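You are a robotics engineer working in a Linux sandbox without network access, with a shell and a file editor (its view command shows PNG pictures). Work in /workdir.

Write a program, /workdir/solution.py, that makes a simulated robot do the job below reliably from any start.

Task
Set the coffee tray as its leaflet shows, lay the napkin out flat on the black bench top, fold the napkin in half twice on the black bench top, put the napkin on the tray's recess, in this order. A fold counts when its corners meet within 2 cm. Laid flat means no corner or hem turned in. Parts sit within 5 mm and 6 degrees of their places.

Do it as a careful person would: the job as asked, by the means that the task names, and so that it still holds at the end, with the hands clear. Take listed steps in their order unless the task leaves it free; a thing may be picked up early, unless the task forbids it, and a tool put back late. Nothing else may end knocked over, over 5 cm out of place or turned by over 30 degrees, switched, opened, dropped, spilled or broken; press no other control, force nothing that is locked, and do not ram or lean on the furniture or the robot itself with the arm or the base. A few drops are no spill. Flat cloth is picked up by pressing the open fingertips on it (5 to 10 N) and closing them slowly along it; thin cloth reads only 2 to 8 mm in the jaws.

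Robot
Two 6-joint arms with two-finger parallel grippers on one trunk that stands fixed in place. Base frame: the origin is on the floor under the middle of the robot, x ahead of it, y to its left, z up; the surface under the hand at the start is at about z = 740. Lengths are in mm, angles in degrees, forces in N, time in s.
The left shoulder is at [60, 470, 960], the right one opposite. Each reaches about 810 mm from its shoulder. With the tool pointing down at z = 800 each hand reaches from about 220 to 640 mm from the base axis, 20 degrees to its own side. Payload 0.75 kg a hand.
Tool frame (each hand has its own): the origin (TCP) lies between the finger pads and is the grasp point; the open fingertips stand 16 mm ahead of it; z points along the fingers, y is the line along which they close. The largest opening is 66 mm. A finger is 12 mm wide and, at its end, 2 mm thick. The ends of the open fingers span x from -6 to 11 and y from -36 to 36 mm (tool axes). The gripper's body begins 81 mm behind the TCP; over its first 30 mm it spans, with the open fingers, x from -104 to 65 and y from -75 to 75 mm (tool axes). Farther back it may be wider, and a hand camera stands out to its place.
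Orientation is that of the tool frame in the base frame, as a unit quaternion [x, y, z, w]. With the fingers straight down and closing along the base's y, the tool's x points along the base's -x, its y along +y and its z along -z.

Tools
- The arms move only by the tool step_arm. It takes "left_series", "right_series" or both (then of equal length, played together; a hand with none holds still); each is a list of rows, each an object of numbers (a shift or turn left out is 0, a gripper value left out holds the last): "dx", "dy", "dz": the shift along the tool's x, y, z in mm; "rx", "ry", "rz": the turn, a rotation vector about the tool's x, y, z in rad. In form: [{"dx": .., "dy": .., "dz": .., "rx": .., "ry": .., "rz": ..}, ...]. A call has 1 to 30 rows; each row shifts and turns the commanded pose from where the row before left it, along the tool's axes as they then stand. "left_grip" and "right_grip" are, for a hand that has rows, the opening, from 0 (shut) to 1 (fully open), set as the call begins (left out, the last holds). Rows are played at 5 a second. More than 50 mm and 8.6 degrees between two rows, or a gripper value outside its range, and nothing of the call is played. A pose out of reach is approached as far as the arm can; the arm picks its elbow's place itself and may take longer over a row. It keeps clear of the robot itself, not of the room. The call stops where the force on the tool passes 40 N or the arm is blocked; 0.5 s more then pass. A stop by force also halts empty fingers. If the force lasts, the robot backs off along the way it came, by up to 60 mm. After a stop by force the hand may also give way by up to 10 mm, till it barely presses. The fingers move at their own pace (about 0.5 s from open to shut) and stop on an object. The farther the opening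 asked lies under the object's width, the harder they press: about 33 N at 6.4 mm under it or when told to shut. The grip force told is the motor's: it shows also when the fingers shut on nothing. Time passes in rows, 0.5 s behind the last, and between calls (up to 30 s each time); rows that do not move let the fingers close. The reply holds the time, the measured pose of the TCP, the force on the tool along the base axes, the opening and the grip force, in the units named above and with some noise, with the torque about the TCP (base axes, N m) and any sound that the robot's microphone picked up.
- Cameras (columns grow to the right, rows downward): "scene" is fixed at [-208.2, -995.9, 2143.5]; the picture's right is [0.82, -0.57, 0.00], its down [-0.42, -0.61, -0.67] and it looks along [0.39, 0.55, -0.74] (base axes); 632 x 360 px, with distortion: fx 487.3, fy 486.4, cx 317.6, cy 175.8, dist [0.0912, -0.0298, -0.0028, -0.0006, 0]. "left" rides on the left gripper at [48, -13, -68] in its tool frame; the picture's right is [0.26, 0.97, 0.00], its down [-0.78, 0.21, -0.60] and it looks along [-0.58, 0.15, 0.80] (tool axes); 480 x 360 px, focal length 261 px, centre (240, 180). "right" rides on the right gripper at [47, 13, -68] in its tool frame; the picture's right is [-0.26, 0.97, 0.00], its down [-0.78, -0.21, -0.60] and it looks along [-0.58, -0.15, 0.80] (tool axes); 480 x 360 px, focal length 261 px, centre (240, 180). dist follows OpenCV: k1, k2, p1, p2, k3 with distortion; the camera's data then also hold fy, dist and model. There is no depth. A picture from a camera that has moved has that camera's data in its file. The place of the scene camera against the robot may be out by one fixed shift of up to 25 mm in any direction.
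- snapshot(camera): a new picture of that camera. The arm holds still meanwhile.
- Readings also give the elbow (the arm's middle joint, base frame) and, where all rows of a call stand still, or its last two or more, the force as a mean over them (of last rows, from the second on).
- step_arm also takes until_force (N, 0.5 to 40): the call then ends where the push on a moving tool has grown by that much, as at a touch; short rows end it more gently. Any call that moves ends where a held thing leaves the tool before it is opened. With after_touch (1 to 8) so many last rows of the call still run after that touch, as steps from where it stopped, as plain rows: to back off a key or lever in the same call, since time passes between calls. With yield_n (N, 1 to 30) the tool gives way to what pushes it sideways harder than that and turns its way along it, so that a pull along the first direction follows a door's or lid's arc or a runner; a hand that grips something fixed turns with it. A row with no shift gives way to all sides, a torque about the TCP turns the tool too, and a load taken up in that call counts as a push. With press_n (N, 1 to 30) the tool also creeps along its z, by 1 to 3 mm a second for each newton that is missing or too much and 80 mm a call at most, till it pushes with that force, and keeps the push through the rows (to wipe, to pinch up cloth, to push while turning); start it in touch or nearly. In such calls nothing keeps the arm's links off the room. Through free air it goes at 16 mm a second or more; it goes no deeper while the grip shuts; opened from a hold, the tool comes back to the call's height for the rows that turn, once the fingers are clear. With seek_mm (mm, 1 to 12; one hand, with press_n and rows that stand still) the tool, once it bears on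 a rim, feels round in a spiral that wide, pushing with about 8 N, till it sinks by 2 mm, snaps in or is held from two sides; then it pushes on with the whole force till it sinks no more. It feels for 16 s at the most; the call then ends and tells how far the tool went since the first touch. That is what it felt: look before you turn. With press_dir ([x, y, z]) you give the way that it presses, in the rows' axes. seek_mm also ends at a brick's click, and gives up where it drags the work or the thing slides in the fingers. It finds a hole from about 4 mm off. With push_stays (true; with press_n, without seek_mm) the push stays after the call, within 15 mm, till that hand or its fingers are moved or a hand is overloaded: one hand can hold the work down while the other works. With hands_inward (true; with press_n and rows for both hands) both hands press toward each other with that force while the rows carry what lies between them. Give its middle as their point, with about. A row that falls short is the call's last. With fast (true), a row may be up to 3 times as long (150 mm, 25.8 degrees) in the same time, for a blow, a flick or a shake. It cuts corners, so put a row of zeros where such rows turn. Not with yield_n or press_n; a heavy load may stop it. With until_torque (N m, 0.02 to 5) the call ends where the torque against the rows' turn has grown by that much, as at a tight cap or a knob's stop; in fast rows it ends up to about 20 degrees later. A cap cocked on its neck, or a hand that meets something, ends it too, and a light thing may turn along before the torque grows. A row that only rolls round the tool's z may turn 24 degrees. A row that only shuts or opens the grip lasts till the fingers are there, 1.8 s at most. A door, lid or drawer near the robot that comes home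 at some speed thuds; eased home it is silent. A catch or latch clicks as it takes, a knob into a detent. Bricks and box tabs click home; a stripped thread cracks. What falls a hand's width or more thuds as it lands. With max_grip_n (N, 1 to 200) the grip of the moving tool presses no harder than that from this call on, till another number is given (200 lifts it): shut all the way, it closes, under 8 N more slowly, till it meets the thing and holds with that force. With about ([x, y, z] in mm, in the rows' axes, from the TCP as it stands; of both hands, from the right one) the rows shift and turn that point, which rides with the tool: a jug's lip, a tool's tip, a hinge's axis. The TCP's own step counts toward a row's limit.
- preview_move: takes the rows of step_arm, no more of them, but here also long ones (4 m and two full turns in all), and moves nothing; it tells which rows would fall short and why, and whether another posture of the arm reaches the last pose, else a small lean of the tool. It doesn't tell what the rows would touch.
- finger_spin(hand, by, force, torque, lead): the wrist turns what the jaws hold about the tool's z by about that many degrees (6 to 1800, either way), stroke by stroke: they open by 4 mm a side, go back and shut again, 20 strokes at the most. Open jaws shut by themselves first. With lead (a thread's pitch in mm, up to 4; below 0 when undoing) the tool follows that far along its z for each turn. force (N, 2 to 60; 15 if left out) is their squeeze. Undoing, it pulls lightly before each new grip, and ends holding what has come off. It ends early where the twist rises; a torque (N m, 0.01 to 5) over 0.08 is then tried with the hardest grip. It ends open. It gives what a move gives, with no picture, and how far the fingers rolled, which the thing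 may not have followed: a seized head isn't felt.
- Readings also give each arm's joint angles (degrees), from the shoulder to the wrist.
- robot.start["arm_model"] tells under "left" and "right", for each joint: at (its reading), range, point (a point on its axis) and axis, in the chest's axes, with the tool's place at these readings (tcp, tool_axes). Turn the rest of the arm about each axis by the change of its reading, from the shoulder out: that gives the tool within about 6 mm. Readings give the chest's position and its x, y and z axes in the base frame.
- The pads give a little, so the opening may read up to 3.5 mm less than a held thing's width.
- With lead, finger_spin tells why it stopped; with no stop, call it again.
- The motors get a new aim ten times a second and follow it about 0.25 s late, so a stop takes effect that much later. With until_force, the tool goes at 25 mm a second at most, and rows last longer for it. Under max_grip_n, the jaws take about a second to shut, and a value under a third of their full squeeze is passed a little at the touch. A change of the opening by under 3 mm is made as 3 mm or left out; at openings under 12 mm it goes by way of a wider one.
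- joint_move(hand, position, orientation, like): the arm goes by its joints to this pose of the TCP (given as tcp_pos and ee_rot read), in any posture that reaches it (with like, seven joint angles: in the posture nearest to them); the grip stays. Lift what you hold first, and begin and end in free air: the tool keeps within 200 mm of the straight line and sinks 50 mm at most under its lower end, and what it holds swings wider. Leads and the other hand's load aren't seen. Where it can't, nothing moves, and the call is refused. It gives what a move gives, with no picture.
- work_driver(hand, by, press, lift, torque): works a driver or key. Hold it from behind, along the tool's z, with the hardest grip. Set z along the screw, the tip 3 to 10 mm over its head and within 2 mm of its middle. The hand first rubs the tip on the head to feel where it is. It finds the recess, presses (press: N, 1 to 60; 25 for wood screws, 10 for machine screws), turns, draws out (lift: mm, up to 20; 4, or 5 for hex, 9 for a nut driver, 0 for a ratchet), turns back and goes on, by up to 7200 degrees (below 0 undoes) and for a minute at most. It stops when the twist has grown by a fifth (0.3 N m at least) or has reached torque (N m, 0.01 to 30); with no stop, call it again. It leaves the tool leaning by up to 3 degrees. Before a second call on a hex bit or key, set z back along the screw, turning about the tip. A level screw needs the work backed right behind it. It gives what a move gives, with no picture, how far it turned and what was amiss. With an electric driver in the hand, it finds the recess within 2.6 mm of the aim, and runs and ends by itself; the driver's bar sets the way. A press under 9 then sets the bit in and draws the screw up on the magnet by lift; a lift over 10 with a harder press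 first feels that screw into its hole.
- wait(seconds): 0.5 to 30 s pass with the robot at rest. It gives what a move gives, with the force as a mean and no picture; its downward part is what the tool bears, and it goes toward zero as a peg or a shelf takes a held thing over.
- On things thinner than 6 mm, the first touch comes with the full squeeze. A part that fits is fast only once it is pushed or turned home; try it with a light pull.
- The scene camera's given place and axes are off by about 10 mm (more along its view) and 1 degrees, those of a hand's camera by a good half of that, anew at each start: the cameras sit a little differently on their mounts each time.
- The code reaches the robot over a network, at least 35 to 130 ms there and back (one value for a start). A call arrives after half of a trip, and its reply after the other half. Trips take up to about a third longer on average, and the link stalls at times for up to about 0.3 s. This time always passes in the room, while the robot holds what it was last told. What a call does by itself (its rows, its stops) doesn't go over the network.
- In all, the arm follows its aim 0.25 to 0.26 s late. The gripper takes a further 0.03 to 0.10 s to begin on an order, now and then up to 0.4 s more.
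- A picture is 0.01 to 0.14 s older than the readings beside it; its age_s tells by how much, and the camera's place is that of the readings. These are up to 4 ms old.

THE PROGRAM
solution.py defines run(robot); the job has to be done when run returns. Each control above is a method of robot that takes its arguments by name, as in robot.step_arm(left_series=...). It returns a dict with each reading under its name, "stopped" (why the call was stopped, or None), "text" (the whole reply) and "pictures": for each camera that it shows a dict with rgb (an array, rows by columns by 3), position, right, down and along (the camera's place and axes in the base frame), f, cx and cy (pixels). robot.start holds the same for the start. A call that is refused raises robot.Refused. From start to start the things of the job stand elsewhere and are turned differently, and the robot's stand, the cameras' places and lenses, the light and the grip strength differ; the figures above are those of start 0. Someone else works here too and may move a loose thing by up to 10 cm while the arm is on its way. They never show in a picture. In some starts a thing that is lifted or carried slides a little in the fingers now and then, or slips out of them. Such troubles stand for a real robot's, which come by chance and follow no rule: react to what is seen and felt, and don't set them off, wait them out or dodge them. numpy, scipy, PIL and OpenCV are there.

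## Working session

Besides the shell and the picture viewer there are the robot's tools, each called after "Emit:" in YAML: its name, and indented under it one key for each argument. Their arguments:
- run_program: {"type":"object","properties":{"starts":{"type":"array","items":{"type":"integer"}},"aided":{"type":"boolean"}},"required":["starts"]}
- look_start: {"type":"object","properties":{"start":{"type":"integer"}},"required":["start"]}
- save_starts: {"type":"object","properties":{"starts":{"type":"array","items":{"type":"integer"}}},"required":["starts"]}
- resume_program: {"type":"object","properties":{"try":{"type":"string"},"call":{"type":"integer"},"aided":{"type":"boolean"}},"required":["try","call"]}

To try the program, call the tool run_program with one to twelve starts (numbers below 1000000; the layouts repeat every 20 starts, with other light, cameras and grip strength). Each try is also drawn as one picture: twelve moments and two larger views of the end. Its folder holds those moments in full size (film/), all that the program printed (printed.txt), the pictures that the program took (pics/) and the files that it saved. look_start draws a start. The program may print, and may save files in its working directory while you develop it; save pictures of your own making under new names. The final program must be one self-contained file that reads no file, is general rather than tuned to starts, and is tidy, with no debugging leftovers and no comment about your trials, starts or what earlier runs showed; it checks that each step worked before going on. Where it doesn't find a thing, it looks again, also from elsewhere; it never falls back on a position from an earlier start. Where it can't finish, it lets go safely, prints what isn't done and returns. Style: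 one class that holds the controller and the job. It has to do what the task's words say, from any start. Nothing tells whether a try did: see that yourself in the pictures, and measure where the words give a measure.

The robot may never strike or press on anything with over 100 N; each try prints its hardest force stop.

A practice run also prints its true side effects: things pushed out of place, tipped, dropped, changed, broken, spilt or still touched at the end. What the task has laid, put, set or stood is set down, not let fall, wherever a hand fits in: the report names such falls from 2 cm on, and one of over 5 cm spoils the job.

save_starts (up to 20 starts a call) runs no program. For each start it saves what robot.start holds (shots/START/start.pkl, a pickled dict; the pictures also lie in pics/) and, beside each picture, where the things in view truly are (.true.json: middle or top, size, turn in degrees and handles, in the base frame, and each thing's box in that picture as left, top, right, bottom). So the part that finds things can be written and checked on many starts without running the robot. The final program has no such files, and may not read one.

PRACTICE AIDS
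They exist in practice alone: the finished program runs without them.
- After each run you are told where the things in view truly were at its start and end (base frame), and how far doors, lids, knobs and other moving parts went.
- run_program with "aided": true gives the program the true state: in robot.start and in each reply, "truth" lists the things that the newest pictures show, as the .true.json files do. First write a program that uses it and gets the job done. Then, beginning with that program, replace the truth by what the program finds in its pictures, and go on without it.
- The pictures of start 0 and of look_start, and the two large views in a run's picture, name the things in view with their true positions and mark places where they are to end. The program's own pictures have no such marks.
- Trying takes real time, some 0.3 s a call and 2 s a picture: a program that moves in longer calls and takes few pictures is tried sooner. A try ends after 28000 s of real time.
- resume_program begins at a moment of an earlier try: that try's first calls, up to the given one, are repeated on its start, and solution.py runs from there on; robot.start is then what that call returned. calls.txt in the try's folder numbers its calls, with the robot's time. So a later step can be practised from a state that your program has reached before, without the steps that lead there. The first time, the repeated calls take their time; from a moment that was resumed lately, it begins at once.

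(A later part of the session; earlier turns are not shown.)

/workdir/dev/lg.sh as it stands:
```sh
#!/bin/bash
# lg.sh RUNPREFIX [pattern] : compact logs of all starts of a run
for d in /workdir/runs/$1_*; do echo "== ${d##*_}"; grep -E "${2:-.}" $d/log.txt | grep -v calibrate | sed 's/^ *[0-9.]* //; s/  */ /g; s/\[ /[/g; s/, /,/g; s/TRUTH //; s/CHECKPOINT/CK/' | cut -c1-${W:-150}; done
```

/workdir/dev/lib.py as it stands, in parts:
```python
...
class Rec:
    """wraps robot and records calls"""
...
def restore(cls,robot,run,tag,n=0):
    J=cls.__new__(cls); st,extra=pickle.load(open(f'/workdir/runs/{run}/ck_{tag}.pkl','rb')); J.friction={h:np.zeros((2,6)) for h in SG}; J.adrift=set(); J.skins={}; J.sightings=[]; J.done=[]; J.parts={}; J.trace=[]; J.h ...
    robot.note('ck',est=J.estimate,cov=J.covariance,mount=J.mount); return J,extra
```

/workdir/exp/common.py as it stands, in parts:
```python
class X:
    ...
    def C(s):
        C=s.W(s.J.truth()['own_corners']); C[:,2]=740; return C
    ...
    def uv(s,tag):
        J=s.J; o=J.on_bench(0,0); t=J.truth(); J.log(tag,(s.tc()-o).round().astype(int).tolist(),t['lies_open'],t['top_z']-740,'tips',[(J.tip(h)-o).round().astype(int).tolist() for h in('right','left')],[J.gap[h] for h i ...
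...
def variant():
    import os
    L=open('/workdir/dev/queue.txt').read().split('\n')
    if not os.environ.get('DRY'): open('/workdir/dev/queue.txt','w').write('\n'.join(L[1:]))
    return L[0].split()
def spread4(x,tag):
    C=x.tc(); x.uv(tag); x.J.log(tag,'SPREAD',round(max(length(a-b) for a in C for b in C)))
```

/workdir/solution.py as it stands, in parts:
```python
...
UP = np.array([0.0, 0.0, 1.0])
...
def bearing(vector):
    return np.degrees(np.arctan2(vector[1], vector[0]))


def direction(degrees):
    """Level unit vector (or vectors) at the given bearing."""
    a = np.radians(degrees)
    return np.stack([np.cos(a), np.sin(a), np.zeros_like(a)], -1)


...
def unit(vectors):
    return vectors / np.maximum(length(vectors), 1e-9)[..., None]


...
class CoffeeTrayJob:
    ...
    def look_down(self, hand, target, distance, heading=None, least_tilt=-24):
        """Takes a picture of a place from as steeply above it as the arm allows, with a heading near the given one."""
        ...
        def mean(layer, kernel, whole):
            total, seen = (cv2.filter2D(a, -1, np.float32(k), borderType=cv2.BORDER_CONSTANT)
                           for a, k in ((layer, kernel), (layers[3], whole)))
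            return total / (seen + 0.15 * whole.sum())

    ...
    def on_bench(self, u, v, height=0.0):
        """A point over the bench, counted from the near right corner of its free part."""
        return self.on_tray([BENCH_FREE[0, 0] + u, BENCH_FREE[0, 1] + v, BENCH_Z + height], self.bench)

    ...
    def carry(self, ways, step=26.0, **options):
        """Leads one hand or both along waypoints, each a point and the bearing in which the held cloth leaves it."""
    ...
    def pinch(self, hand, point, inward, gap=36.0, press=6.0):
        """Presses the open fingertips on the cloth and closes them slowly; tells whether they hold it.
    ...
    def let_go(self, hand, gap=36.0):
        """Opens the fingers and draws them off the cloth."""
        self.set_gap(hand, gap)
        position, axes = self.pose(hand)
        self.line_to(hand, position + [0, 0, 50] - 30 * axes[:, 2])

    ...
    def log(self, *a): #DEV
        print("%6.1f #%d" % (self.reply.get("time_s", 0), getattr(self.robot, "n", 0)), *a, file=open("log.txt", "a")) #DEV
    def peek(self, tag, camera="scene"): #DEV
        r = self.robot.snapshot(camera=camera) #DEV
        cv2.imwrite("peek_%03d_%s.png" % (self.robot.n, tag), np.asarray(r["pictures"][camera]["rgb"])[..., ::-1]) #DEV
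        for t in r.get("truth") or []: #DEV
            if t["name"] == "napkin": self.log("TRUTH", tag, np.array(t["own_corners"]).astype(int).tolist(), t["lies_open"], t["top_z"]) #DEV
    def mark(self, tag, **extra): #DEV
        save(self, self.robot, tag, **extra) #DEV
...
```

```bash
cd /workdir; cat src/65_spread.py src/70_fold.py src/80_dev.py; cat exp/common.py; cat exp/f5.py
```

```text
    # ---------------------------------------------------------------- spreading the napkin

    def survey_napkin(self):
        """The napkin's outline, seen from high above by the left hand."""
        middle, ways = (self.on_bench(215, 190), (-50, 25)) if self.gap["right"] > 20 else (self.on_bench(270, 240), (-20, 40))
        ways = sorted(ways, key=lambda way: abs(wrap(way - self.heading.get("left", 0))))
        outline = self.napkin_outline([self.napkin_view(self.look_down("left", middle, 470, way)) for way in ways])
        self.draw("survey", outline, self.napkin_corners(outline) if outline else []); self.tell("survey %.2f" % (outline.area / NAPKIN ** 2 if outline else 0)) #DEV
        if outline is None:
            raise self.Trouble("the napkin is not on the bench")
        return outline

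    def outline_near(self, hand, place, distance=270.0):
        """The part of the napkin's outline that a hand sees from near a place."""
        target = place - 20 * unit(at_height(place - self.shoulder(hand), 0))
        outline = self.napkin_outline([self.napkin_view(self.look_down(hand, target, distance))])
        self.draw("near" + hand[0], outline, self.napkin_corners(outline) if outline else [], [place]); self.tell("near", self.on_bench(0, 0)) #DEV
        return outline

    @staticmethod
    def corner_flaw(corner):
        """How unlike a true, flat corner of the napkin a corner of its outline is."""
        return min(abs(corner.angle - 89) + 3 * corner.blunt + 0.4 * max(0, 90 - min(corner.runs)), 70)

    @staticmethod
    def hold_point(corner, deeper=0.0):
        """Where both fingers land on the cloth at a corner."""
        return corner.tip + (np.clip(28 / np.tan(np.radians(corner.angle / 2)), 28, 36) + deeper) * corner.inward

    def within_reach(self, hand, corner, askew=90.0):
        pose = self.pinch_pose(hand, self.hold_point(corner), bearing(corner.inward))
        return pose is not None and abs(wrap(pose[0] - bearing(corner.inward), 180)) <= askew

    def take_corner(self, hand, place, within=25.0, cost=None):
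        """Looks at a place from near by, and pinches the napkin at the corner that lies there."""
        for attempt in range(3):
            outline = self.outline_near(hand, place, 270 + 30 * attempt)
            corners = [c for c in self.napkin_corners(outline) if length(c.tip - place) < within] if outline else []
            corners = [c for c in corners if self.within_reach(hand, c)]
            if corners:
                corner = min(corners, key=cost or (lambda c: length(c.tip - place)))
                self.log("corner", hand, (corner.tip - self.on_bench(0, 0))[:2].round(), round(corner.angle), corner.runs, round(self.corner_flaw(corner))) #DEV
                if self.pinch(hand, self.hold_point(corner, 4.0 * attempt), bearing(corner.inward), 36 + 4 * attempt, 6 + attempt):
                    return True
                self.let_go(hand)
        return False

    def hem_holds(self, outline):
        """Places on the napkin's hems a little beside its corners, the likeliest first: cost, point, inward bearing."""
        holds = []
        for corner, k in itertools.product(self.napkin_corners(outline), (0, 1)):
            beside = np.clip(corner.runs[k] - 15, 55, 88)
            inward = np.cross(UP, corner.sides[k]) * (1 - 2 * k)
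            edge = outline.points[(corner.index + (1 - 2 * k) * int(beside)) % len(outline.points)]
            point = at_height(edge, BENCH_Z) + 15 * inward
            if self.pinch_pose("left", point, bearing(inward)):
                holds.append((self.corner_flaw(corner) + (88 - beside) - 6 * k, point, bearing(inward)))
        return sorted(holds, key=lambda hold: hold[0])

    def take_beside_corner(self, outline):
        """Pinches a single layer of the hem with the left hand, so that the napkin will hang askew."""
        for attempt in range(4):
            holds = self.hem_holds(outline)
            if not holds:
                return False
            cost, point, inward = holds[min(attempt, len(holds) - 1)]
            self.log("hem", round(cost), (point - self.on_bench(0, 0))[:2].round()) #DEV
            if self.pinch("left", point, inward) and (self.gap["left"] < 2.8 or attempt == 3):
                return True
            self.let_go("left")
            outline = self.survey_napkin()
        return False

    def take_lowest(self):
        """Lets the napkin hang from the left hand, and clamps its lowest corner with the right one."""
        start, top = self.tip("left"), np.array([380.0, 90.0, BENCH_Z + 490])
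        inward, facing = self.heading["left"] - self.twist["left"], -75.0
        self.carry({"left": [(start + 70 * UP, inward), (at_height(start, top[2] - 60), facing), (top, facing)]}, rest=2)
        for attempt in range(3):
            if not self.holds_cloth("left"):
                return False
            views = [self.look_down("right", top - 330 * UP, 310, way, 16) for way in (100, 50)]
            point = self.hanging_end([self.napkin_view(view) for view in views], self.tip("left"))
            self.tell("hang", self.tip("left")); self.log("lowest", point is not None and (point - self.tip("left")).round()) #DEV
            if point is None:
                continue
            self.heading["right"], self.twist["right"] = bearing(point - self.shoulder("right")), 0.0
            axes = tool_axes(self.heading["right"], 62.0)
            self.swing_to("right", point - 85 * axes[:, 2], axes, gap=OPENING)
            self.line_to("right", point + 2 * axes[:, 2], axes, step=18, rest=1)
            self.set_gap("right", 0, max_grip_n=200)
            self.log("clamp", self.gap["right"], (self.pose("right")[0] - point).round()) #DEV
            if self.holds_cloth("right"):
                return True
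            self.line_to("right", point - 100 * axes[:, 2], axes, gap=OPENING)
        return False

    def hoist(self, spacing, stroke, splay):
        """Lifts the napkin with both hands and leads them side by side.

        A mark of the stroke holds their middle's place, and the bearing from the right hand to the left.  The cloth
        leaves each hand at the angle `splay` from that line, toward the far side when the hands are abreast.
        """
        left, right = self.tip("left"), self.tip("right")
        first = np.r_[(0.5 * (left + right) - self.on_bench(0, 0))[:2], stroke[0][2], bearing(left - right)]
        first[3] = stroke[0][3] + wrap(first[3] - stroke[0][3]) * (abs(left[2] - right[2]) < 200)
        marks = list(np.linspace(first, stroke[0], 2 + int(abs(stroke[0][3] - first[3]) / 25))) + list(stroke[1:])
        self.carry({hand: [(self.on_bench(u, v, z) - side * spacing / 2 * direction(line), line + 90 - side * (90 + splay))
                           for u, v, z, line in marks] for hand, side in SIDE.items()}, rest=1)
        return all(map(self.holds_cloth, SIDE))

    def lay_toward(self, spacing=246.0):
        """Lays the napkin down toward the robot, by the two corners that the hands hold."""
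        stroke = ((300, 325), (375, 300), (375, 295), (375, 290), (325, 240), (85, 12), (50, 4))
        laid = self.hoist(spacing, [(u, 55 + spacing / 2, z, 90) for u, z in stroke], 45.0)
        self.tell("laid", self.on_bench(0, 0)) #DEV
        return laid

    def lay_away(self, spacing=246.0):
        """Lays the napkin down away from the robot, so that its free hem comes to lie nearest."""
        stroke = ((60, 325), (0, 305), (0, 300), (0, 295), (50, 240), (165, 125), (210, 85))
        self.hoist(spacing, [(u, 55 + spacing / 2, z, 90) for u, z in stroke], -35.0)
        self.let_go("right")
        self.carry({"left": [(self.on_bench(280, 55 + spacing, 6), 235)]})
        self.let_go("left")

    def offer_corner(self):
        """Lays the napkin, held across its diagonal, so that a hanging corner lands within the right hand's reach."""
        spacing = min(length(self.tip("left") - self.tip("right")) - 15, 335)
        stroke = ((30, 35, 310), (-12, 3, 290), (-12, 3, 220), (40, 44, 215), (130, 115, 125))
        self.hoist(spacing, [(u, v, z, 128) for u, v, z in stroke], 0.0)
        self.tell("offer %d" % spacing, self.on_bench(0, 0)) #DEV
        self.carry({"left": [(self.on_bench(55, 275, 60), 308)], "right": [(self.on_bench(205, 75, 90), 128)]})
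        self.let_go("right")
        return self.holds_cloth("left")

    def release(self):
        """Lets go with the right hand, then sets down what the left one holds."""
        if self.gap["right"] < 20:
            self.let_go("right")
        self.park("right")
        if self.gap["left"] < 20:
            if self.tip("left")[2] > BENCH_Z + 25 and self.holds_cloth("left"):
                u, v, _ = self.tip("left") - self.on_bench(0, 0)
                place = self.on_bench(np.clip(u + 30, 120, 300), np.clip(v, 120, 300), 14)
                self.carry({"left": [(place, self.heading["left"] - self.twist["left"])]})
            self.let_go("left")

    def take_hem(self, outline):
        """Works from any heap to a hold on two neighbouring corners."""
        lowest = lambda corner: corner.tip @ direction(38.0) + self.corner_flaw(corner)
        return (self.take_beside_corner(outline) and self.take_lowest() and self.offer_corner()
                and self.take_corner("right", self.on_bench(45, 50), 100.0, lowest))

    def turn_round(self, outline):
        """From a hold on the near right corner, lays the napkin away by its right hem and takes the two near corners."""
        held = at_height(self.tip("right"), BENCH_Z)
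        corners = [c for c in self.napkin_corners(outline) if 200 < length(c.tip - held) < 310 and self.corner_flaw(c) < 45]
        if not corners or not self.take_corner("left", min(corners, key=lambda c: bearing(c.tip - held)).tip):
            return False
        self.mark("two%d" % self.robot.n) #DEV
        self.lay_away()
        self.park("right")
        corners = self.napkin_corners(self.survey_napkin())
        self.park("left")
        for hand, spot in (("right", self.on_bench(0, 20)), ("left", self.on_bench(0, 340))):
            corner = min(corners, key=lambda c: length(c.tip - spot) + self.corner_flaw(c), default=None)
            if corner is None or not self.take_corner(hand, corner.tip):
                return False
        return True

    def square_of(self, outline):
        """The outline's outermost points along the diagonals of its square, from the near right one anticlockwise."""
        box = cv2.minAreaRect(outline.points[:, :2].astype(np.float32))
        ways = direction(wrap(box[2], 90) + np.array([225.0, 315.0, 45.0, 135.0]))
        return at_height_all(outline.points[(outline.points @ ways.T).argmax(0)], BENCH_Z)

    def drag(self, point, shift, skim=0.0):
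        """Draws the napkin along by the left hand's shut fingertips, which first skim up to `point` over it."""
        way = unit(shift)
        poses = [self.pinch_pose("left", place, bearing(way)) for place in (point - skim * way, point + shift)]
        if None in poses:
            return False
        self.heading["left"], axes = max(poses, key=lambda pose: pose[1][2, 2])
        self.hover("left", point - skim * way, axes, 0, 4.0)
        self.line_to("left", point + 3 * UP - axes @ TIP, axes, step=10, rest=1)
        self.bear_down("left", 4.0, BENCH_Z + 2)
        self.slide("left", shift, 4.0, rest=1)
        self.line_to("left", self.pose("left")[0] + 45 * UP)
        return True

    # ---------------------------------------------------------------- folding

    @staticmethod
    def fit_line(along, off, spread=2.5):
        """Offset and slope of the nearly level line that the most of these points lie on, and their number."""
        best = 0, 0.0, 0.0
        for slope in np.arange(-0.3, 0.301, 0.02) if len(off) else ():
            rest = np.sort(off - slope * along)
            counts = np.searchsorted(rest, rest + 2 * spread) - np.arange(len(rest))
            best = max(best, (counts.max(), rest[counts.argmax()] + spread, slope))
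        count, offset, slope = best
        if count > 10:
            close = np.abs(off - offset - slope * along) <= spread + 0.01
            slope, offset = np.polyfit(along[close], off[close], 1)
        return offset, slope, count

    def lower_hem(self, middle, line):
        """Middle and bearing of the hem that lies on the bench under the held half, improved from a guess."""
        frame, edges = np.stack([direction(line - 90), direction(line)], 1), [np.zeros((0, 4))]
        for hand in SIDE:
            outline = self.napkin_outline([self.napkin_view(self.snap(hand))], reach_over=20.0)
            self.draw("laid" + hand[0], outline) #DEV
            if outline:
                normals = np.cross(unit(np.roll(outline.points, -5, 0) - np.roll(outline.points, 5, 0)), UP)
                edges.append(np.hstack([(outline.points - middle) @ frame, normals @ frame])[outline.sighted])
        far, left, facing_far, facing_left = np.vstack(edges).T
        hem = (facing_far < -0.9) & (np.abs(far) < 55) & (np.abs(left) < 180)
        offset, slope, count = self.fit_line(left[hem], far[hem])
        if count < 60:
            return middle, line
        depth, shifts = far - offset - slope * left, []
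        for side in (1, -1):
            edge = (side * facing_left > 0.85) & (depth > 4) & (depth < 60) & (np.abs(side * left - NAPKIN / 2) < 50)
            place, _, count = self.fit_line(depth[edge], left[edge])
            shifts += [place - side * (NAPKIN / 2 - 1)] * (int(count) > 20)
        shift = np.mean(shifts or [0.0])
        self.log("hem", round(offset), round(slope, 2), np.round(shifts)) #DEV
        return middle + frame @ [offset + slope * shift, shift], line - np.degrees(np.arctan(slope))

    def fold_once(self, spacing=250.0):
        """Folds the napkin, held by its near corners, by laying down its lower half and turning back over it."""
        v = 55 + spacing / 2
        self.hoist(spacing, [(u, v, z, 90) for u, z in ((50, 200), (0, 305), (0, 300), (0, 295), (50, 240))], 45.0)
        middle, line = self.on_bench(35, v), 90.0

        def lead_hem(stroke, splays, **options):
            self.carry({hand: [(middle + back * direction(line - 90) - side * spacing / 2 * direction(line) + z * UP,
                                line - 90 + splay) for back, z in stroke]
                        for (hand, side), splay in zip(SIDE.items(), splays)}, rest=2, **options)

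        for stroke, splays in (([(130, 125)], (-50, 65)), ([(105, 95), (75, 70)], (-60, 50))):
            lead_hem(stroke, splays)
            self.tell("view", self.on_bench(0, 0)) #DEV
            middle, line = self.lower_hem(middle, line)
            self.log("corners", [(middle + k * 146 * direction(line) - self.on_bench(0, 0)).round().tolist() for k in (-1, 1)]) #DEV
        self.mark("view") #DEV
        lead_hem([(60, 58), (45, 45), (32, 20), (27, 7)], (-45, 45), step=14.0)
        self.tell("down", self.on_bench(0, 0)) #DEV
        held = all(map(self.holds_cloth, SIDE))
        for hand in SIDE:
            self.bear_down(hand, 3.0, BENCH_Z + 4)
            self.set_gap(hand, 36)
        for hand in SIDE:
            position, axes = self.pose(hand)
            self.line_to(hand, position + 20 * UP - 5 * axes[:, 2], step=8)
            self.line_to(hand, position + 35 * UP - 60 * axes[:, 2])
        return held
    def log(self, *a): #DEV
        print("%6.1f #%d" % (self.reply.get("time_s", 0), getattr(self.robot, "n", 0)), *a, file=open("log.txt", "a")) #DEV
    def peek(self, tag, camera="scene"): #DEV
        r = self.robot.snapshot(camera=camera) #DEV
        cv2.imwrite("peek_%03d_%s.png" % (self.robot.n, tag), np.asarray(r["pictures"][camera]["rgb"])[..., ::-1]) #DEV
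        for t in r.get("truth") or []: #DEV
            if t["name"] == "napkin": self.log("TRUTH", tag, np.array(t["own_corners"]).astype(int).tolist(), t["lies_open"], t["top_z"]) #DEV
    def mark(self, tag, **extra): #DEV
        save(self, self.robot, tag, **extra) #DEV
    def draw(self, tag, outline, corners=(), marks=()): #DEV
        im, grid = self.picture #DEV
        im = np.where(im[..., 1:2] > 0, self.mosaic[..., ::-1] * 1.3, 0).clip(0, 255).astype(np.uint8).copy() #DEV
        px = lambda p: tuple(int(round(v)) for v in (self.to_tray(p) - self.to_tray(grid[0, 0]))[1::-1]) #DEV
        for p, s in zip(outline.points[::3], outline.sighted[::3]) if outline else (): cv2.circle(im, px(p), 0, (0, 255, 0) if s else (255, 0, 255)) #DEV
        for k in corners: #DEV
            cv2.line(im, px(k.tip), px(k.tip + 22 * k.inward), (255, 255, 0)) #DEV
            cv2.putText(im, "%d %d/%d" % (k.angle, *k.runs), px(k.tip), 0, 0.45, (255, 255, 255)) #DEV
        for p in marks: cv2.circle(im, px(p), 3, (255, 0, 0), -1) #DEV
        cv2.imwrite("map_%03d_%s.png" % (self.robot.n, tag), im) #DEV
    def truth(self, name="napkin"): #DEV
        return next((t for t in self.reply.get("truth") or [] if name in t["name"]), None) #DEV
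    def tell(self, tag, origin=(0, 0, 0)): #DEV
        t = self.truth() #DEV
        if t: self.log("TRUTH", tag, (np.array(t["own_corners"]) - origin).astype(int).tolist(), t["lies_open"], t["top_z"]) #DEV
    def true_part(self, name): #DEV
        LONG = dict(glass='small water glass', dish='brass candle dish', pumpkin='mini pumpkin', pot='red sugar pot', jug='little cream jug', saucer='little saucer', cup='green coffee cup', lid='wooden sugar lid', candle='night light candle') #DEV
        t, tray = self.truth(LONG[name]), self.truth("oak coffee tray") #DEV
        if tray: self.true_tray = tray #DEV
        if not t or not hasattr(self, "true_tray"): return None #DEV
        yaw = t["yaw"] + {"jug": 180, "pumpkin": 90}.get(name, 0) #DEV
        c = np.array([*t["centre"][:2], t["foot_top_z"][0]]) - (8.5 * direction(yaw) if name == "cup" else 0) #DEV
        ty = wrap(self.true_tray["yaw"], 90) #DEV
        return self.on_tray(self.to_tray(c, [*self.true_tray["centre"][:2], ty])), yaw - ty + self.estimate[36], t["tilt"] #DEV
    def miss_of(self, part): #DEV
        t = self.true_part(part.name) #DEV
        return t and "%s y%s t%d" % ((t[0] - part.foot).round(1), "" if part.yaw is None else round(wrap(t[1] - part.yaw, PARTS[part.name].period)), t[2]) #DEV
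    def check_parts(self): #DEV
        for n, p in self.parts.items(): #DEV
            t = self.true_part(n) #DEV
            if t and (length(t[0] - p.foot) > 4.5 or t[2] > 3): self.log("!! OFF", n, self.miss_of(p)) #DEV
class X:
    def __init__(s,J,robot): s.J=J; s.robot=robot; s.ty=round((J.estimate[35]+72)/100)*100-72
    def W(s,p):
        "truth -> calibrated world"
        return s.J.on_tray(np.array(p,float)-[460,s.ty,0])
    def C(s):
        C=s.W(s.J.truth()['own_corners']); C[:,2]=740; return C
    def look(s,tag):
        J=s.J; o=J.survey_napkin(); K=J.napkin_corners(o); J.draw(tag,o,K); J.tell(tag); J.log('area',round(o.area/290**2,3)); return o
    def spread(s,a,way,roll=0,force=4,h='left'):
        J=s.J; d=direction(way); hd,R=J.pinch_pose(h,a+30*d,way+90 if abs(wrap(way+90-bearing(a-J.shoulder(h))))<90 else way-90); J.heading[h]=hd
        R=spin(roll*np.cross(d,UP))@R
        J.touch_down(h,a,R,4,force); t0=J.tip(h); f0=J.reply[h+'_ft_force']
        J.slide(h,30*d,force,gap=66,rest=2); J.log('spread',hd,t0-a,f0,J.tip(h)-a-30*d,J.reply[h+'_ft_force'])
        J.line_to(h,J.pose(h)[0]+[0,0,50]); J.tell('spread')
    def iron(s,a,way,run,z=3,h='left',gap=0):
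        J=s.J; d=direction(way); hd,R=J.pinch_pose(h,a+run*d,way+90 if abs(wrap(way+90-bearing(a-J.shoulder(h))))<90 else way-90); J.heading[h]=hd
        J.hover(h,a,R,gap,z); t0=J.tip(h); J.slide(h,run*d); J.log('iron',hd,t0-a,J.tip(h)-a-run*d,J.reply[h+'_ft_force'])
        J.line_to(h,J.pose(h)[0]+[0,0,50]); J.tell('iron')
    def fold(s,holds,way,landing,trail,half=145,pitch=30,gap=40,press=7):
        J=s.J
        for h,p in holds.items():
            ok=J.pinch(h,p,way if abs(wrap(way-bearing(p-J.shoulder(h))))<90 else way+180,gap,press)
        tips={h:J.tip(h) for h in holds}; R0={h:J.pose(h)[1] for h in holds}; m=at_height(np.mean(list(tips.values()),0),740); t=direction(trail)
        P=lambda c,z,pi:{h:(at_height(c+tips[h]-m,740+z),spin(pi*np.cross(t,UP))@R0[h]) for h in holds}
        st=[P(m,half+20,0),P(landing+t*(half+45),half+10,0)]
        J.lead({h:[w[h] for w in st] for h in holds},15); J.tell('hang'); J.peek('hang'); J.log(J.gap)
        st=[P(landing+t*(half+10),half-25,pitch/3),P(landing+t*30,10,pitch),P(landing,5,pitch)]
        J.lead({h:[w[h] for w in st] for h in holds},15,rest=2); J.tell('laid')
        for h in holds:
            J.set_gap(h,14); p,R=J.pose(h); J.line_to(h,p-30*R[:,2]+5*UP,step=10); J.line_to(h,p-40*R[:,2]+70*UP)
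        J.park('right')
    def anchor(s,h,p,force=10,gap=0):
        J=s.J; hd,R=J.pinch_pose(h,p,bearing(p-J.shoulder(h))); J.heading[h]=hd; J.touch_down(h,p,R,gap,force)
    def wipe(s,a,b,force=4,gap=44,h='left',auto=False,turn_=0):
        J=s.J; way=bearing(b-a)+turn_; way=way if abs(wrap(way-bearing(a-J.shoulder(h))))<90 else way-180
        P=[J.pinch_pose(h,p,way) for p in (a,b)]; hd,R=max([p for p in P if p],key=lambda p:p[1][2,2]); J.heading[h]=hd
        J.touch_down(h,a,R,gap,force); 
        if auto:
            J.slide(h,at_height(b-a,0),0,step=14,press_n=force,press_dir=(-R[2]).tolist()); J.command[h]=J.reading[h]; J.adrift.add(h)
        else: J.slide(h,at_height(b-a,0),force,step=14)
        J.log('wipe',round(hd),J.tip(h)-b,J.reply[h+'_ft_force'],'anchor',J.tip('right'))
        J.line_to(h,J.pose(h)[0]+[0,0,50]); J.tell('wipe')
    def pair(s,pts,sp,v=175,**k):
        J=s.J
        return J.carry({h:[(J.on_bench(u,v-side*sp/2,z),45.0*side) for u,z in pts] for h,side in SIDE.items()},**k)
    def shake(s,vec,pattern,n):
        J=s.J; kw={}
        for h in SIDE:
            R=J.command[h][1]; d=R.T@np.array(vec,float)
            kw[h+'_series']=[dict(dx=float(d[0]*p),dy=float(d[1]*p),dz=float(d[2]*p)) for p in pattern*n]
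        t=J.reply['time_s']; J.note(s.robot.step_arm(fast=True,**kw)); J.log('shake',round(J.reply['time_s']-t,1),J.reply['stopped'],J.gap,[k for k in J.reply if 'reach' in k])
    def lay(s,tag,sp=222):
        s.pair([(200,330),(355,292)],sp); s.pair([(290,255),(45,4),(25,4)],sp); s.J.tell(tag); s.J.peek(tag,'left')
    def plough(s,a,way,run,pull=25,z=3,gap=66,turn_=0,force=4,h='left'):
        "skim from a along way, then press and drag on"
        J=s.J; d=direction(way); w=way+turn_; w=w if abs(wrap(w-bearing(a-J.shoulder(h))))<90 else w+180
        P=[J.pinch_pose(h,p,w) for p in (a,a+(run+pull)*d)]; hd,R=max([p for p in P if p],key=lambda p:p[1][2,2]); J.heading[h]=hd
        J.hover(h,a,R,gap,z); t0=J.tip(h)-a
        if run: J.line_to(h,a+run*d+z*UP-R@TIP,R,step=10,rest=1)
        t1=J.tip(h)-a-run*d
        if pull: J.bear_down(h,force,742); J.slide(h,pull*d,force,rest=1)
        J.log('plough',round(hd),t0.round(),t1.round(),(J.tip(h)-a-(run+pull)*d).round(),J.truth()['lies_open'],J.truth()['top_z'])
        J.line_to(h,J.pose(h)[0]+[0,0,45])
    def axes_at(s,h,p,heading,least=20,pitch=0):
        J=s.J
        for t in range(least,80,2):
            R=turn('y',-pitch)@tool_axes(heading,t)
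            if J.reaches(h,p-R@TIP,R,3): return R
        return None
    def grab(s,h,p,heading,least=20,gap=36,press=6):
        J=s.J; R=s.axes_at(h,p,heading,least); J.heading[h]=heading
        J.touch_down(h,p,R,gap,press); t=J.tip(h)-p
        J.set_gap(h,0,max_grip_n=7); J.set_gap(h,0,max_grip_n=200); J.log('grab',h,round(np.degrees(np.arccos(-R[2,2]))),t.round(1),J.gap[h]); return J.holds_cloth(h)
    def go(s,pts,sp,v=175,least=20,step=20,**k):
        "pts: (u,z[,pitch]); hands keep headings +-90"
        J=s.J; W={h:[] for h in SIDE}
        for u,z,*pi in pts:
            for h,side in SIDE.items():
                p=J.on_bench(u,v-side*sp/2,z)
                c=[(abs(q-(pi or [0])[0])+np.degrees(np.arccos(-R[2,2])),q,R) for q in range(-30,70,5) for R in [s.axes_at(h,p,90*side,least,q)] if R is not None]
                W[h].append((p,min(c,key=lambda c:c[0]+abs(c[1]-(pi or [0])[0])*.2)[2]))
        return J.lead(W,step,**k)
    def ungrab(s,gap=40,force=3):
        J=s.J
        for h in SIDE:
            if force: J.bear_down(h,force,742)
            J.set_gap(h,gap)
        for h in SIDE:
            p,R=J.pose(h); J.line_to(h,p+25*UP,step=8); J.line_to(h,p+50*UP-30*R[:,2])
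    def hem_grab(s,inside,side_in=12,gap=36):
        J=s.J; C=s.C(); o=np.argsort(C[:,0])[:2]; a,b=C[o[np.argsort(C[o,1])]]; d=unit(b-a); n=np.cross(d,UP)
        s.grab('right',a+side_in*d+inside*n,bearing(d),gap=gap); s.grab('left',b-side_in*d+inside*n,bearing(-d),gap=gap)
        s.sp=length(J.tip('left')-J.tip('right')); J.tell('held'); return s.sp
    def tc(s): return s.W(s.J.truth()['own_corners'])
    def uv(s,tag):
        J=s.J; o=J.on_bench(0,0); t=J.truth(); J.log(tag,(s.tc()-o).round().astype(int).tolist(),t['lies_open'],t['top_z']-740,'tips',[(J.tip(h)-o).round().astype(int).tolist() for h in('right','left')],[J.gap[h] for h in('right','left')])
    def lean_axes(s,h,p,heading):
        J=s.J; pos,R=J.leaning(h,p,heading); return pos+R@TIP,R
    def path(s,pts,heads,step=20,**k):
        "pts: list of {hand: point}"
        return s.J.lead({h:[s.lean_axes(h,p[h],heads[h]) for p in pts] for h in pts[0]},step,**k)
    def two(s,u,z,sp,v=175): return {h:s.J.on_bench(u,v-side*sp/2,z) for h,side in SIDE.items()}
    def mid_grab(s,off=0,side_in=16,gap=36,least=0):
        J=s.J; C=s.C(); o=np.argsort(C[:,1]); a,b=C[o[:2]].mean(0),C[o[2:]].mean(0); d=unit(b-a); n=np.cross(d,UP)
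        s.grab('left',b-side_in*d+off*n,bearing(-d),least,gap); s.uv('l')
        C=s.C(); a=C[o[:2]].mean(0); s.grab('right',a+side_in*d+off*n,bearing(d),least,gap); s.uv('held')
        return length(J.tip('left')-J.tip('right'))
    def miss(s,tag):
        C=s.tc(); o=np.argsort(C[:,1]); s.J.log(tag,'MISS',[(C[a]-C[b]).round().tolist() for a,b in((0,3),(1,2))])
    def off(s,gap=14):
        J=s.J
        for h in SIDE:
            if J.gap[h]<12:
                J.set_gap(h,gap); p,A=J.pose(h); J.line_to(h,p-30*A[:,2]+5*UP,step=10); J.line_to(h,p-40*A[:,2]+60*UP)
def begin(robot):
    "calibrated job with virtual parts"
    import os
    robot=Rec(robot)
    if os.environ.get('DRY'):
        J,_=restore(CoffeeTrayJob,robot,*os.environ['DRY'].split())
    else:
        J=CoffeeTrayJob(robot); J.locate_tray()
        for h in SIDE: J.calibrate_arm(h); J.park(h)
        J.done=list(PARTS); J.parts={n:J.place_of(n) for n in PARTS}; J.mark('cal')
    return J,X(J,robot)
def variant():
    import os
    L=open('/workdir/dev/queue.txt').read().split('\n')
    if not os.environ.get('DRY'): open('/workdir/dev/queue.txt','w').write('\n'.join(L[1:]))
    return L[0].split()
def spread4(x,tag):
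    C=x.tc(); x.uv(tag); x.J.log(tag,'SPREAD',round(max(length(a-b) for a in C for b in C)))
exec(open('/workdir/exp/common.py').read())
def second(J,x,V):
    o=J.survey_napkin(); x.uv('f1'); J.mark('f1')
    S=J.square_of(o); a=unit(S[1]+S[2]-S[0]-S[3]); t=np.cross(UP,a); way=bearing(a); near=(S[0]+S[3])/2; d=float(V[0]); gap=float(V[1])
    m=near+d*a; J.pinch('left',m,way,gap,10); x.uv('mid')
    s=J.on_bench(100,330); w=float(V[2]); t=direction(-90)
    J.carry({'left':[(m+120*UP,way),(m+200*UP,way),(s+200*UP,w)]},rest=2); x.uv('hang2')
    J.carry({'left':[(s+80*t+130*UP,w),(s+250*t+15*UP,w),(s+280*t+8*UP,w)]},rest=2); x.uv('laid2'); J.let_go('left')
    J.look_down('left',x.C().mean(0)+50*a+40*t,260); J.peek('c','left'); spread4(x,'f2'); J.mark('f2')
def run(robot):
    V=variant(); robot=Rec(robot); J,e=restore(CoffeeTrayJob,robot,'055_start7','held',228); x=X(J,robot); J.log('VARIANT',V)
    J.fold_once(); J.park('right'); second(J,x,V)
```

```bash
cd /workdir; cat dev/l.sh dev/m.py dev/go.sh; for r in 056 057 058 059 060 061 062 063 064 065 066 067 068; do echo == $r; grep -hE "VARIANT|f1 |mid |hang2|laid2|f2 " runs/${r}_*/log.txt | cut -c1-190 | sed 's/, /,/g'; done
```

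```text
#!/bin/bash
W=${W:-170} /workdir/dev/lg.sh $1 "${2:-.}" | grep -vE "press|CK " | sed 's/np.float64//g;s/np.int64//g;s/\(\.[0-9]\)[0-9]*/\1/g;s/\.0\b//g'
"m.py cols scale RUN pattern : montage of the maps and peeks of a run"
import sys,glob,re,cv2,numpy as np
cols,scale,run,pat=int(sys.argv[1]),float(sys.argv[2]),sys.argv[3],sys.argv[4]
F=[f for d in sorted(glob.glob('/workdir/runs/%s*'%run)) for f in sorted(glob.glob(d+'/map_*')+glob.glob(d+'/peek_*')+glob.glob(d+'/air_*'),key=lambda m:int(re.search(r'_(\d+)_',m.split('/')[-1])[1])) if re.search(pat,f.split('/')[-1])]
ims=[]
for f in F:
    im=cv2.imread(f); im=im[0:450,40:520] if 'map_' in f else im; c=np.zeros((450 if any('map_' in g for g in F) else 360,480,3),np.uint8)
    if im.shape[1]>480: im=im[:,76:556]
    c[:im.shape[0],:im.shape[1]]=im; c=cv2.resize(c,None,fx=scale,fy=scale,interpolation=cv2.INTER_AREA); cv2.putText(c,f.split('start')[1][:-4].replace('/map','').replace('/peek',''),(2,c.shape[0]-4),0,.4,(0,255,255)); ims.append(c)
ims+=[0*ims[0]]*(-len(ims)%cols)
cv2.imwrite('/tmp/m.png',np.vstack([np.hstack(ims[k:k+cols]) for k in range(0,len(ims),cols)]))
#!/bin/bash
# go.sh exp/X.py : build and dry-run on a flat napkin
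cd /workdir; python3 dev/build.py $1; DRY="048_start7 flat" timeout 500 python3 dev/dry.py 048_start7 158 2>&1 | tail -${2:-4}
== 056
 479.9 #252 VARIANT ['a','22','40','90']
 497.5 #264 mid [[16,50,5],[41,321,3],[9,294,4],[19,67,9]] 0.46 20.0 tips [[8,-386,261],[61,180,2]] [35.5,5.8]
 501.5 #265 hang2 [[17,50,5],[40,322,3],[-30,185,107],[32,171,71]] 0.23 210.0 tips [[8,-386,261],[61,183,198]] [35.5,1.9]
 505.8 #266 laid2 [[13,60,2],[43,332,3],[-24,236,0],[54,221,1]] 0.3 37.0 tips [[8,-386,262],[73,311,9]] [35.5,1.7]
 510.9 #271 f2 [[15,55,11],[42,332,3],[-24,235,1],[50,220,2]] 0.31 37.0 tips [[8,-386,262],[25,230,169]] [35.5,65.8]
 510.9 #271 f2 SPREAD 278
 510.9 #271 CHECKPOINT f2 call 271
== 057
 479.9 #252 VARIANT ['a','45','50','90']
 497.0 #263 mid [[21,54,6],[47,314,1],[42,309,6],[14,54,8]] 0.45 22.0 tips [[8,-386,262],[83,179,1]] [35.5,7.0]
 501.0 #264 hang2 [[33,179,66],[39,181,59],[22,206,69],[26,168,64]] 0.08 211.0 tips [[8,-386,262],[83,180,197]] [35.5,2.4]
 505.4 #265 laid2 [[39,188,3],[39,228,1],[16,240,2],[31,180,1]] 0.26 35.0 tips [[8,-386,262],[96,309,7]] [35.5,2.4]
 510.3 #270 f2 [[39,188,3],[39,227,1],[16,240,2],[31,180,1]] 0.27 36.0 tips [[8,-386,262],[34,228,166]] [35.5,66.0]
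 510.3 #270 f2 SPREAD 62
 510.3 #270 CHECKPOINT f2 call 270
== 058
 479.9 #252 VARIANT ['c','55','40']
 497.8 #263 mid [[22,39,4],[56,332,1],[76,331,2],[9,46,3]] 0.46 19.0 tips [[8,-386,262],[106,304,1]] [35.5,2.4]
 503.4 #264 hang2 [[178,253,5],[164,373,106],[136,363,251],[161,266,30]] 0.13 303.0 tips [[8,-386,262],[137,326,288]] [35.5,2.4]
 524.1 #275 f2 [[175,255,6],[92,296,15],[184,271,22],[160,273,4]] 0.22 46.0 tips [[8,-386,262],[153,277,170]] [35.5,66.0]
 524.1 #275 f2 SPREAD 96
 524.1 #275 CHECKPOINT f2 call 275
== 059
 479.9 #252 VARIANT ['b','55','40']
 500.6 #264 mid [[22,38,5],[65,332,1],[60,327,5],[11,44,6]] 0.45 29.0 tips [[8,-386,262],[110,303,6]] [35.5,2.4]
 514.2 #272 f2 [[22,38,5],[-4,195,1],[74,97,46],[10,45,7]] 0.29 46.0 tips [[8,-386,262],[33,119,164]] [35.5,66.0]
 514.2 #272 f2 SPREAD 159
 514.2 #272 CHECKPOINT f2 call 272
== 060
 479.9 #252 VARIANT ['a','45','50','0']
 497.2 #263 mid [[23,54,6],[48,312,1],[43,307,6],[14,54,9]] 0.45 22.0 tips [[8,-386,262],[86,178,1]] [35.5,2.4]
 504.5 #265 hang2 [[79,57,64],[82,61,59],[65,79,67],[71,36,63]] 0.08 209.0 tips [[8,-386,262],[131,61,195]] [35.5,2.4]
 511.9 #267 laid2 [[72,202,10],[73,204,1],[45,216,2],[55,200,10]] 0.26 27.0 tips [[8,-386,262],[128,330,9]] [35.5,2.4]
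 516.8 #272 f2 [[72,201,10],[73,204,1],[45,216,2],[55,199,10]] 0.28 18.0 tips [[8,-386,262],[63,257,169]] [35.5,65.5]
 516.8 #272 f2 SPREAD 32
 516.8 #272 CHECKPOINT f2 call 272
== 061
 479.9 #252 VARIANT ['a','36','44','0']
 498.0 #264 mid [[17,48,6],[48,323,3],[17,287,3],[15,64,16]] 0.44 23.0 tips [[8,-386,262],[76,176,2]] [35.5,8.9]
 505.5 #266 hang2 [[21,36,5],[91,219,1],[68,4,121],[91,30,69]] 0.19 222.0 tips [[8,-386,262],[131,60,197]] [35.5,2.4]
 512.9 #268 laid2 [[23,103,1],[171,302,1],[25,268,26],[72,210,1]] 0.32 40.0 tips [[8,-386,262],[130,328,10]] [35.5,2.4]
 517.8 #273 f2 [[26,98,1],[170,302,6],[14,272,3],[71,207,1]] 0.36 32.0 tips [[8,-386,262],[70,269,169]] [35.5,66.0]
 517.8 #273 f2 SPREAD 250
 517.8 #273 CHECKPOINT f2 call 273
== 062
 479.9 #252 VARIANT ['a','62','66','0']
 498.6 #263 mid [[24,67,6],[57,304,1],[52,303,8],[17,65,8]] 0.4 33.0 tips [[8,-386,262],[99,177,1]] [35.5,3.1]
 505.9 #265 hang2 [[86,54,69],[85,61,66],[66,69,75],[84,31,66]] 0.09 224.0 tips [[8,-386,262],[132,62,195]] [35.5,2.6]
 513.3 #267 laid2 [[67,211,8],[65,217,1],[35,233,3],[71,205,10]] 0.24 39.0 tips [[8,-386,262],[129,329,9]] [35.5,2.9]
 518.2 #272 f2 [[67,211,8],[65,217,1],[35,233,3],[69,204,8]] 0.28 20.0 tips [[8,-386,262],[61,268,168]] [35.5,66.0]
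 518.2 #272 f2 SPREAD 45
 518.2 #272 CHECKPOINT f2 call 272
== 063
 449.4 #233 VARIANT ['a','22','56','0']
 475.0 #249 f1 [[19,42,6],[51,333,2],[50,322,7],[18,39,10]] 0.46 24.0 tips [[5,-387,263],[-10,25,268]] [35.5,65.8]
 475.0 #249 CHECKPOINT f1 call 249
 489.2 #256 mid [[8,74,5],[33,311,3],[30,293,7],[6,87,4]] 0.41 26.0 tips [[4,-388,262],[60,185,1]] [35.5,2.6]
 496.8 #258 hang2 [[59,320,71],[63,324,67],[58,325,93],[69,311,88]] 0.1 223.0 tips [[3,-388,262],[98,331,198]] [35.5,2.4]
 502.1 #259 laid2 [[66,180,1],[55,177,5],[49,149,7],[86,159,1]] 0.23 33.0 tips [[3,-388,262],[103,53,9]] [35.5,2.4]
 507.4 #264 f2 [[66,180,1],[55,178,5],[47,151,6],[86,159,1]] 0.24 30.0 tips [[3,-388,262],[65,148,167]] [35.5,66.0]
 507.4 #264 f2 SPREAD 40
 507.4 #264 CHECKPOINT f2 call 264
== 064
 449.4 #233 VARIANT ['a','30','66','-30']
 474.8 #249 f1 [[20,43,6],[51,332,2],[50,321,7],[19,37,7]] 0.46 24.0 tips [[5,-387,263],[-11,25,266]] [35.5,65.8]
 474.8 #249 CHECKPOINT f1 call 249
 490.3 #258 mid [[12,64,6],[35,307,2],[23,287,5],[11,70,10]] 0.42 29.0 tips [[4,-388,262],[67,180,1]] [35.5,8.4]
 497.9 #260 hang2 [[69,353,68],[80,356,66],[66,361,95],[80,320,75]] 0.1 221.0 tips [[4,-388,262],[100,330,198]] [35.5,2.4]
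 503.3 #261 laid2 [[96,182,2],[103,185,6],[86,163,9],[101,113,1]] 0.2 37.0 tips [[4,-388,263],[105,53,11]] [35.5,2.4]
 507.6 #266 f2 [[97,186,1],[104,189,5],[86,170,6],[101,113,1]] 0.22 32.0 tips [[4,-388,263],[92,152,163]] [35.5,66.0]
 507.6 #266 f2 SPREAD 76
 507.6 #266 CHECKPOINT f2 call 266
== 065
 475.1 #249 VARIANT ['30','30','38']
 545.1 #290 f2 [[127,109,10],[102,41,1],[42,61,2],[52,8,3]] 0.27 35.0 tips [[7,-386,260],[84,125,162]] [35.8,65.8]
 545.1 #290 f2 SPREAD 126
 545.1 #290 CHECKPOINT f2 call 290
== 066
 436.1 #228 VARIANT ['26','42','0']
 473.4 #248 f1 [[27,41,6],[59,336,2],[40,318,4],[38,34,12]] 0.49 29.0 tips [[9,-387,263],[-12,24,271]] [35.5,65.8]
 473.4 #248 CHECKPOINT f1 call 248
 487.9 #256 mid [[22,50,6],[53,330,2],[27,301,4],[22,54,8]] 0.48 28.0 tips [[8,-388,262],[63,179,2]] [35.5,1.9]
 493.5 #257 hang2 [[51,167,8],[45,356,2],[61,350,79],[77,291,74]] 0.21 214.0 tips [[8,-388,262],[101,331,199]] [35.5,1.9]
 498.9 #258 laid2 [[52,105,1],[82,311,11],[45,157,1],[76,173,3]] 0.28 40.0 tips [[8,-388,262],[101,53,10]] [35.5,1.9]
 504.0 #263 f2 [[52,106,1],[83,311,11],[45,157,1],[76,174,4]] 0.29 41.0 tips [[8,-388,262],[67,166,167]] [35.5,66.0]
 504.0 #263 f2 SPREAD 208
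 504.0 #263 CHECKPOINT f2 call 263
== 067
 436.1 #228 VARIANT ['30','60','0']
 474.0 #249 f1 [[26,40,6],[57,333,2],[53,319,5],[32,39,16]] 0.48 33.0 tips [[8,-387,262],[-12,27,271]] [35.5,65.8]
 474.0 #249 CHECKPOINT f1 call 249
 487.1 #256 mid [[16,65,7],[39,310,2],[32,288,5],[19,63,11]] 0.44 32.0 tips [[7,-387,262],[71,182,1]] [35.5,7.4]
 492.5 #257 hang2 [[58,327,69],[54,334,68],[28,346,111],[80,318,78]] 0.11 222.0 tips [[7,-387,262],[100,329,199]] [35.5,2.6]
 497.9 #258 laid2 [[54,177,1],[49,177,7],[27,135,6],[94,170,1]] 0.24 39.0 tips [[7,-387,262],[104,53,10]] [35.5,2.6]
 503.2 #263 f2 [[55,177,1],[49,177,7],[26,136,6],[94,170,1]] 0.27 37.0 tips [[7,-387,262],[62,142,170]] [35.5,65.5]
 503.2 #263 f2 SPREAD 76
 503.2 #263 CHECKPOINT f2 call 263
== 068
 436.1 #228 VARIANT ['30','56','0']
 473.3 #249 f1 [[26,39,7],[57,330,2],[59,320,7],[30,39,14]] 0.51 14.0 tips [[8,-387,262],[-11,26,271]] [35.5,65.8]
 473.3 #249 CHECKPOINT f1 call 249
 485.7 #256 mid [[18,63,7],[44,307,3],[41,292,7],[20,65,13]] 0.45 25.0 tips [[7,-387,262],[75,181,1]] [35.5,8.2]
 491.1 #257 hang2 [[67,183,8],[32,315,3],[53,319,93],[78,299,67]] 0.18 219.0 tips [[7,-387,262],[100,329,198]] [35.5,7.9]
 496.5 #258 laid2 [[44,125,6],[72,297,2],[49,157,1],[77,185,13]] 0.3 36.0 tips [[6,-387,262],[102,54,9]] [35.5,7.7]
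 501.6 #263 f2 [[44,126,6],[72,297,1],[48,158,1],[76,186,13]] 0.31 35.0 tips [[6,-387,262],[64,171,168]] [35.5,65.8]
 501.6 #263 f2 SPREAD 173
 501.6 #263 CHECKPOINT f2 call 263
```

```bash
cd /workdir; cat > exp/f6.py <<'E'
exec(open('/workdir/exp/common.py').read())
def run(robot):
    V=variant(); robot=Rec(robot); J,e=restore(CoffeeTrayJob,robot,'068_start7','f1',249); x=X(J,robot); J.log('VARIANT',V)
    d,gap,press,w,hz=map(float,V[:5])
    S=[J.on_bench(26,39),J.on_bench(174,22),J.on_bench(205,315),J.on_bench(57,330)]
    a=unit(S[1]+S[2]-S[0]-S[3]); way=bearing(a); near=(S[0]+S[3])/2
    m=near+d*a; J.pinch('left',m,way,gap,press); x.uv('mid')
    s=J.on_bench(120,330); t=direction(-90)
    J.carry({'left':[(m+120*UP,way),(m+hz*UP,way),(s+hz*UP,w)]},rest=2); x.uv('hang2')
    J.carry({'left':[(s+80*t+0.65*hz*UP,w),(s+250*t+15*UP,w),(s+280*t+8*UP,w)]},rest=2); x.uv('laid2'); J.let_go('left')
    J.look_down('left',x.C().mean(0)+50*a+40*t,260); J.peek('c','left'); spread4(x,'f2'); J.mark('f2')
E
python3 dev/build.py exp/f6.py; printf '50 44 10 0 190\n74 44 10 0 190\n100 44 10 0 200\n74 66 10 0 190\n' > dev/queue.txt; grep -c . solution.py
```

```text
1642
```

Emit:
resume_program:
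  try: "068_start7"
  call: 249
  aided: true

```text
start 7: the program ran to its end; ended at 502 s after 15 calls; force stops 0; side effects: none; picture: runs/069_start7/film.png
truly, at the start (base frame, mm): small water glass middle [581.0, -346.0, 776.0], turned -99.0 degrees; brass candle dish middle [508.0, -340.0, 746.0], turned -91.0 degrees; mini pumpkin middle [552.0, -435.0, 763.0], turned -37.0 degrees; red sugar pot middle [428.0, -341.0, 759.0], turned -105.0 degrees; little cream jug middle [346.0, -338.0, 766.0], turned 2.0 degrees; little saucer middle [395.0, -426.0, 748.0], turned -90.0 degrees; green coffee cup middle [302.0, -416.0, 765.0], turned -82.0 degrees; wooden sugar lid middle [465.0, -420.0, 753.0], turned -90.0 degrees; night light candle middle [730.0, -271.0, 751.0], turned -150.0 degrees; napkin middle [502.0, 84.0, 755.0], its own corners [[531.0, 180.0, 741.0], [486.0, 103.0, 740.0], [418.0, 3.0, 741.0], [510.0, 64.0, 776.0]], 23% lying open; black bench top top [545.0, -67.0, 740.0], turned 90.0 degrees; tray's recess top [391.0, -172.0, 748.0], turned -90.0 degrees; stem tape middle [475.0, -535.0, 749.0], turned -90.0 degrees; raffia spool middle [395.0, -535.0, 754.0], turned -90.0 degrees; votive middle [555.0, -530.0, 753.0], turned -90.0 degrees; oak coffee tray middle [460.0, -172.0, 749.0], turned -90.0 degrees
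truly, at the end (base frame, mm): small water glass middle [581.0, -346.0, 776.0], turned -99.0 degrees; brass candle dish middle [508.0, -340.0, 746.0], turned -91.0 degrees; mini pumpkin middle [552.0, -435.0, 763.0], turned -37.0 degrees; red sugar pot middle [428.0, -341.0, 759.0], turned -105.0 degrees; little cream jug middle [346.0, -338.0, 766.0], turned 2.0 degrees; little saucer middle [395.0, -426.0, 748.0], turned -90.0 degrees; green coffee cup middle [302.0, -416.0, 765.0], turned -82.0 degrees; wooden sugar lid middle [465.0, -420.0, 753.0], turned -90.0 degrees; night light candle middle [730.0, -271.0, 751.0], turned -150.0 degrees; napkin middle [380.0, 55.0, 745.0], its own corners [[300.0, 106.0, 741.0], [293.0, 108.0, 750.0], [295.0, 98.0, 752.0], [305.0, 101.0, 741.0]], 26% lying open; tray's recess top [391.0, -172.0, 748.0], turned -90.0 degrees; pin frog middle [315.0, -535.0, 750.0], turned -90.0 degrees; raffia spool middle [395.0, -535.0, 754.0], turned -90.0 degrees; oak coffee tray middle [460.0, -172.0, 749.0], turned -90.0 degrees; stem tape middle [475.0, -535.0, 749.0], turned -90.0 degrees; brown box inner wall middle [430.0, -632.0, 741.0], turned to -0.0 degrees (shut 90.0, open 0.0)
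truly, parts that move: brown box inner wall turns from 90 (shut) to 0 (open) degrees: -0 at the start, -0 to -0 on the way, -0 at the end; brown box right front ear turns from 90 (shut) to 0 (open) degrees: -0 at the start, -0 to -0 on the way, -0 at the end; brown box wall top turns from 90 (shut) to 0 (open) degrees: -0 at the start, -0 to -0 on the way, -0 at the end
```

Emit:
resume_program:
  try: "068_start7"
  call: 249
  aided: true

```text
start 7: the program ran to its end; ended at 502 s after 15 calls; force stops 0; side effects: none; picture: runs/070_start7/film.png
truly, at the start (base frame, mm): small water glass middle [581.0, -346.0, 776.0], turned -99.0 degrees; brass candle dish middle [508.0, -340.0, 746.0], turned -91.0 degrees; mini pumpkin middle [552.0, -435.0, 763.0], turned -37.0 degrees; red sugar pot middle [428.0, -341.0, 759.0], turned -105.0 degrees; little cream jug middle [346.0, -338.0, 766.0], turned 2.0 degrees; little saucer middle [395.0, -426.0, 748.0], turned -90.0 degrees; green coffee cup middle [302.0, -416.0, 765.0], turned -82.0 degrees; wooden sugar lid middle [465.0, -420.0, 753.0], turned -90.0 degrees; night light candle middle [730.0, -271.0, 751.0], turned -150.0 degrees; napkin middle [502.0, 84.0, 755.0], its own corners [[531.0, 180.0, 741.0], [486.0, 103.0, 740.0], [418.0, 3.0, 741.0], [510.0, 64.0, 776.0]], 23% lying open; black bench top top [545.0, -67.0, 740.0], turned 90.0 degrees; tray's recess top [391.0, -172.0, 748.0], turned -90.0 degrees; stem tape middle [475.0, -535.0, 749.0], turned -90.0 degrees; raffia spool middle [395.0, -535.0, 754.0], turned -90.0 degrees; votive middle [555.0, -530.0, 753.0], turned -90.0 degrees; oak coffee tray middle [460.0, -172.0, 749.0], turned -90.0 degrees
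truly, at the end (base frame, mm): small water glass middle [581.0, -346.0, 776.0], turned -99.0 degrees; brass candle dish middle [508.0, -340.0, 746.0], turned -91.0 degrees; mini pumpkin middle [552.0, -435.0, 763.0], turned -37.0 degrees; red sugar pot middle [428.0, -341.0, 759.0], turned -105.0 degrees; little cream jug middle [346.0, -338.0, 766.0], turned 2.0 degrees; little saucer middle [395.0, -426.0, 748.0], turned -90.0 degrees; green coffee cup middle [302.0, -416.0, 765.0], turned -82.0 degrees; wooden sugar lid middle [465.0, -420.0, 753.0], turned -90.0 degrees; night light candle middle [730.0, -271.0, 751.0], turned -150.0 degrees; napkin middle [373.0, 58.0, 743.0], its own corners [[302.0, 125.0, 741.0], [304.0, 131.0, 748.0], [305.0, 125.0, 751.0], [299.0, 120.0, 741.0]], 24% lying open; black bench top top [545.0, -67.0, 740.0], turned 90.0 degrees; tray's recess top [391.0, -172.0, 748.0], turned -90.0 degrees; pin frog middle [315.0, -535.0, 750.0], turned -90.0 degrees; raffia spool middle [395.0, -535.0, 754.0], turned -90.0 degrees; stem tape middle [475.0, -535.0, 749.0], turned -90.0 degrees; oak coffee tray middle [460.0, -172.0, 749.0], turned -90.0 degrees
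truly, parts that move: brown box inner wall turns from 90 (shut) to 0 (open) degrees: -0 at the start, -0 to -0 on the way, -0 at the end
```

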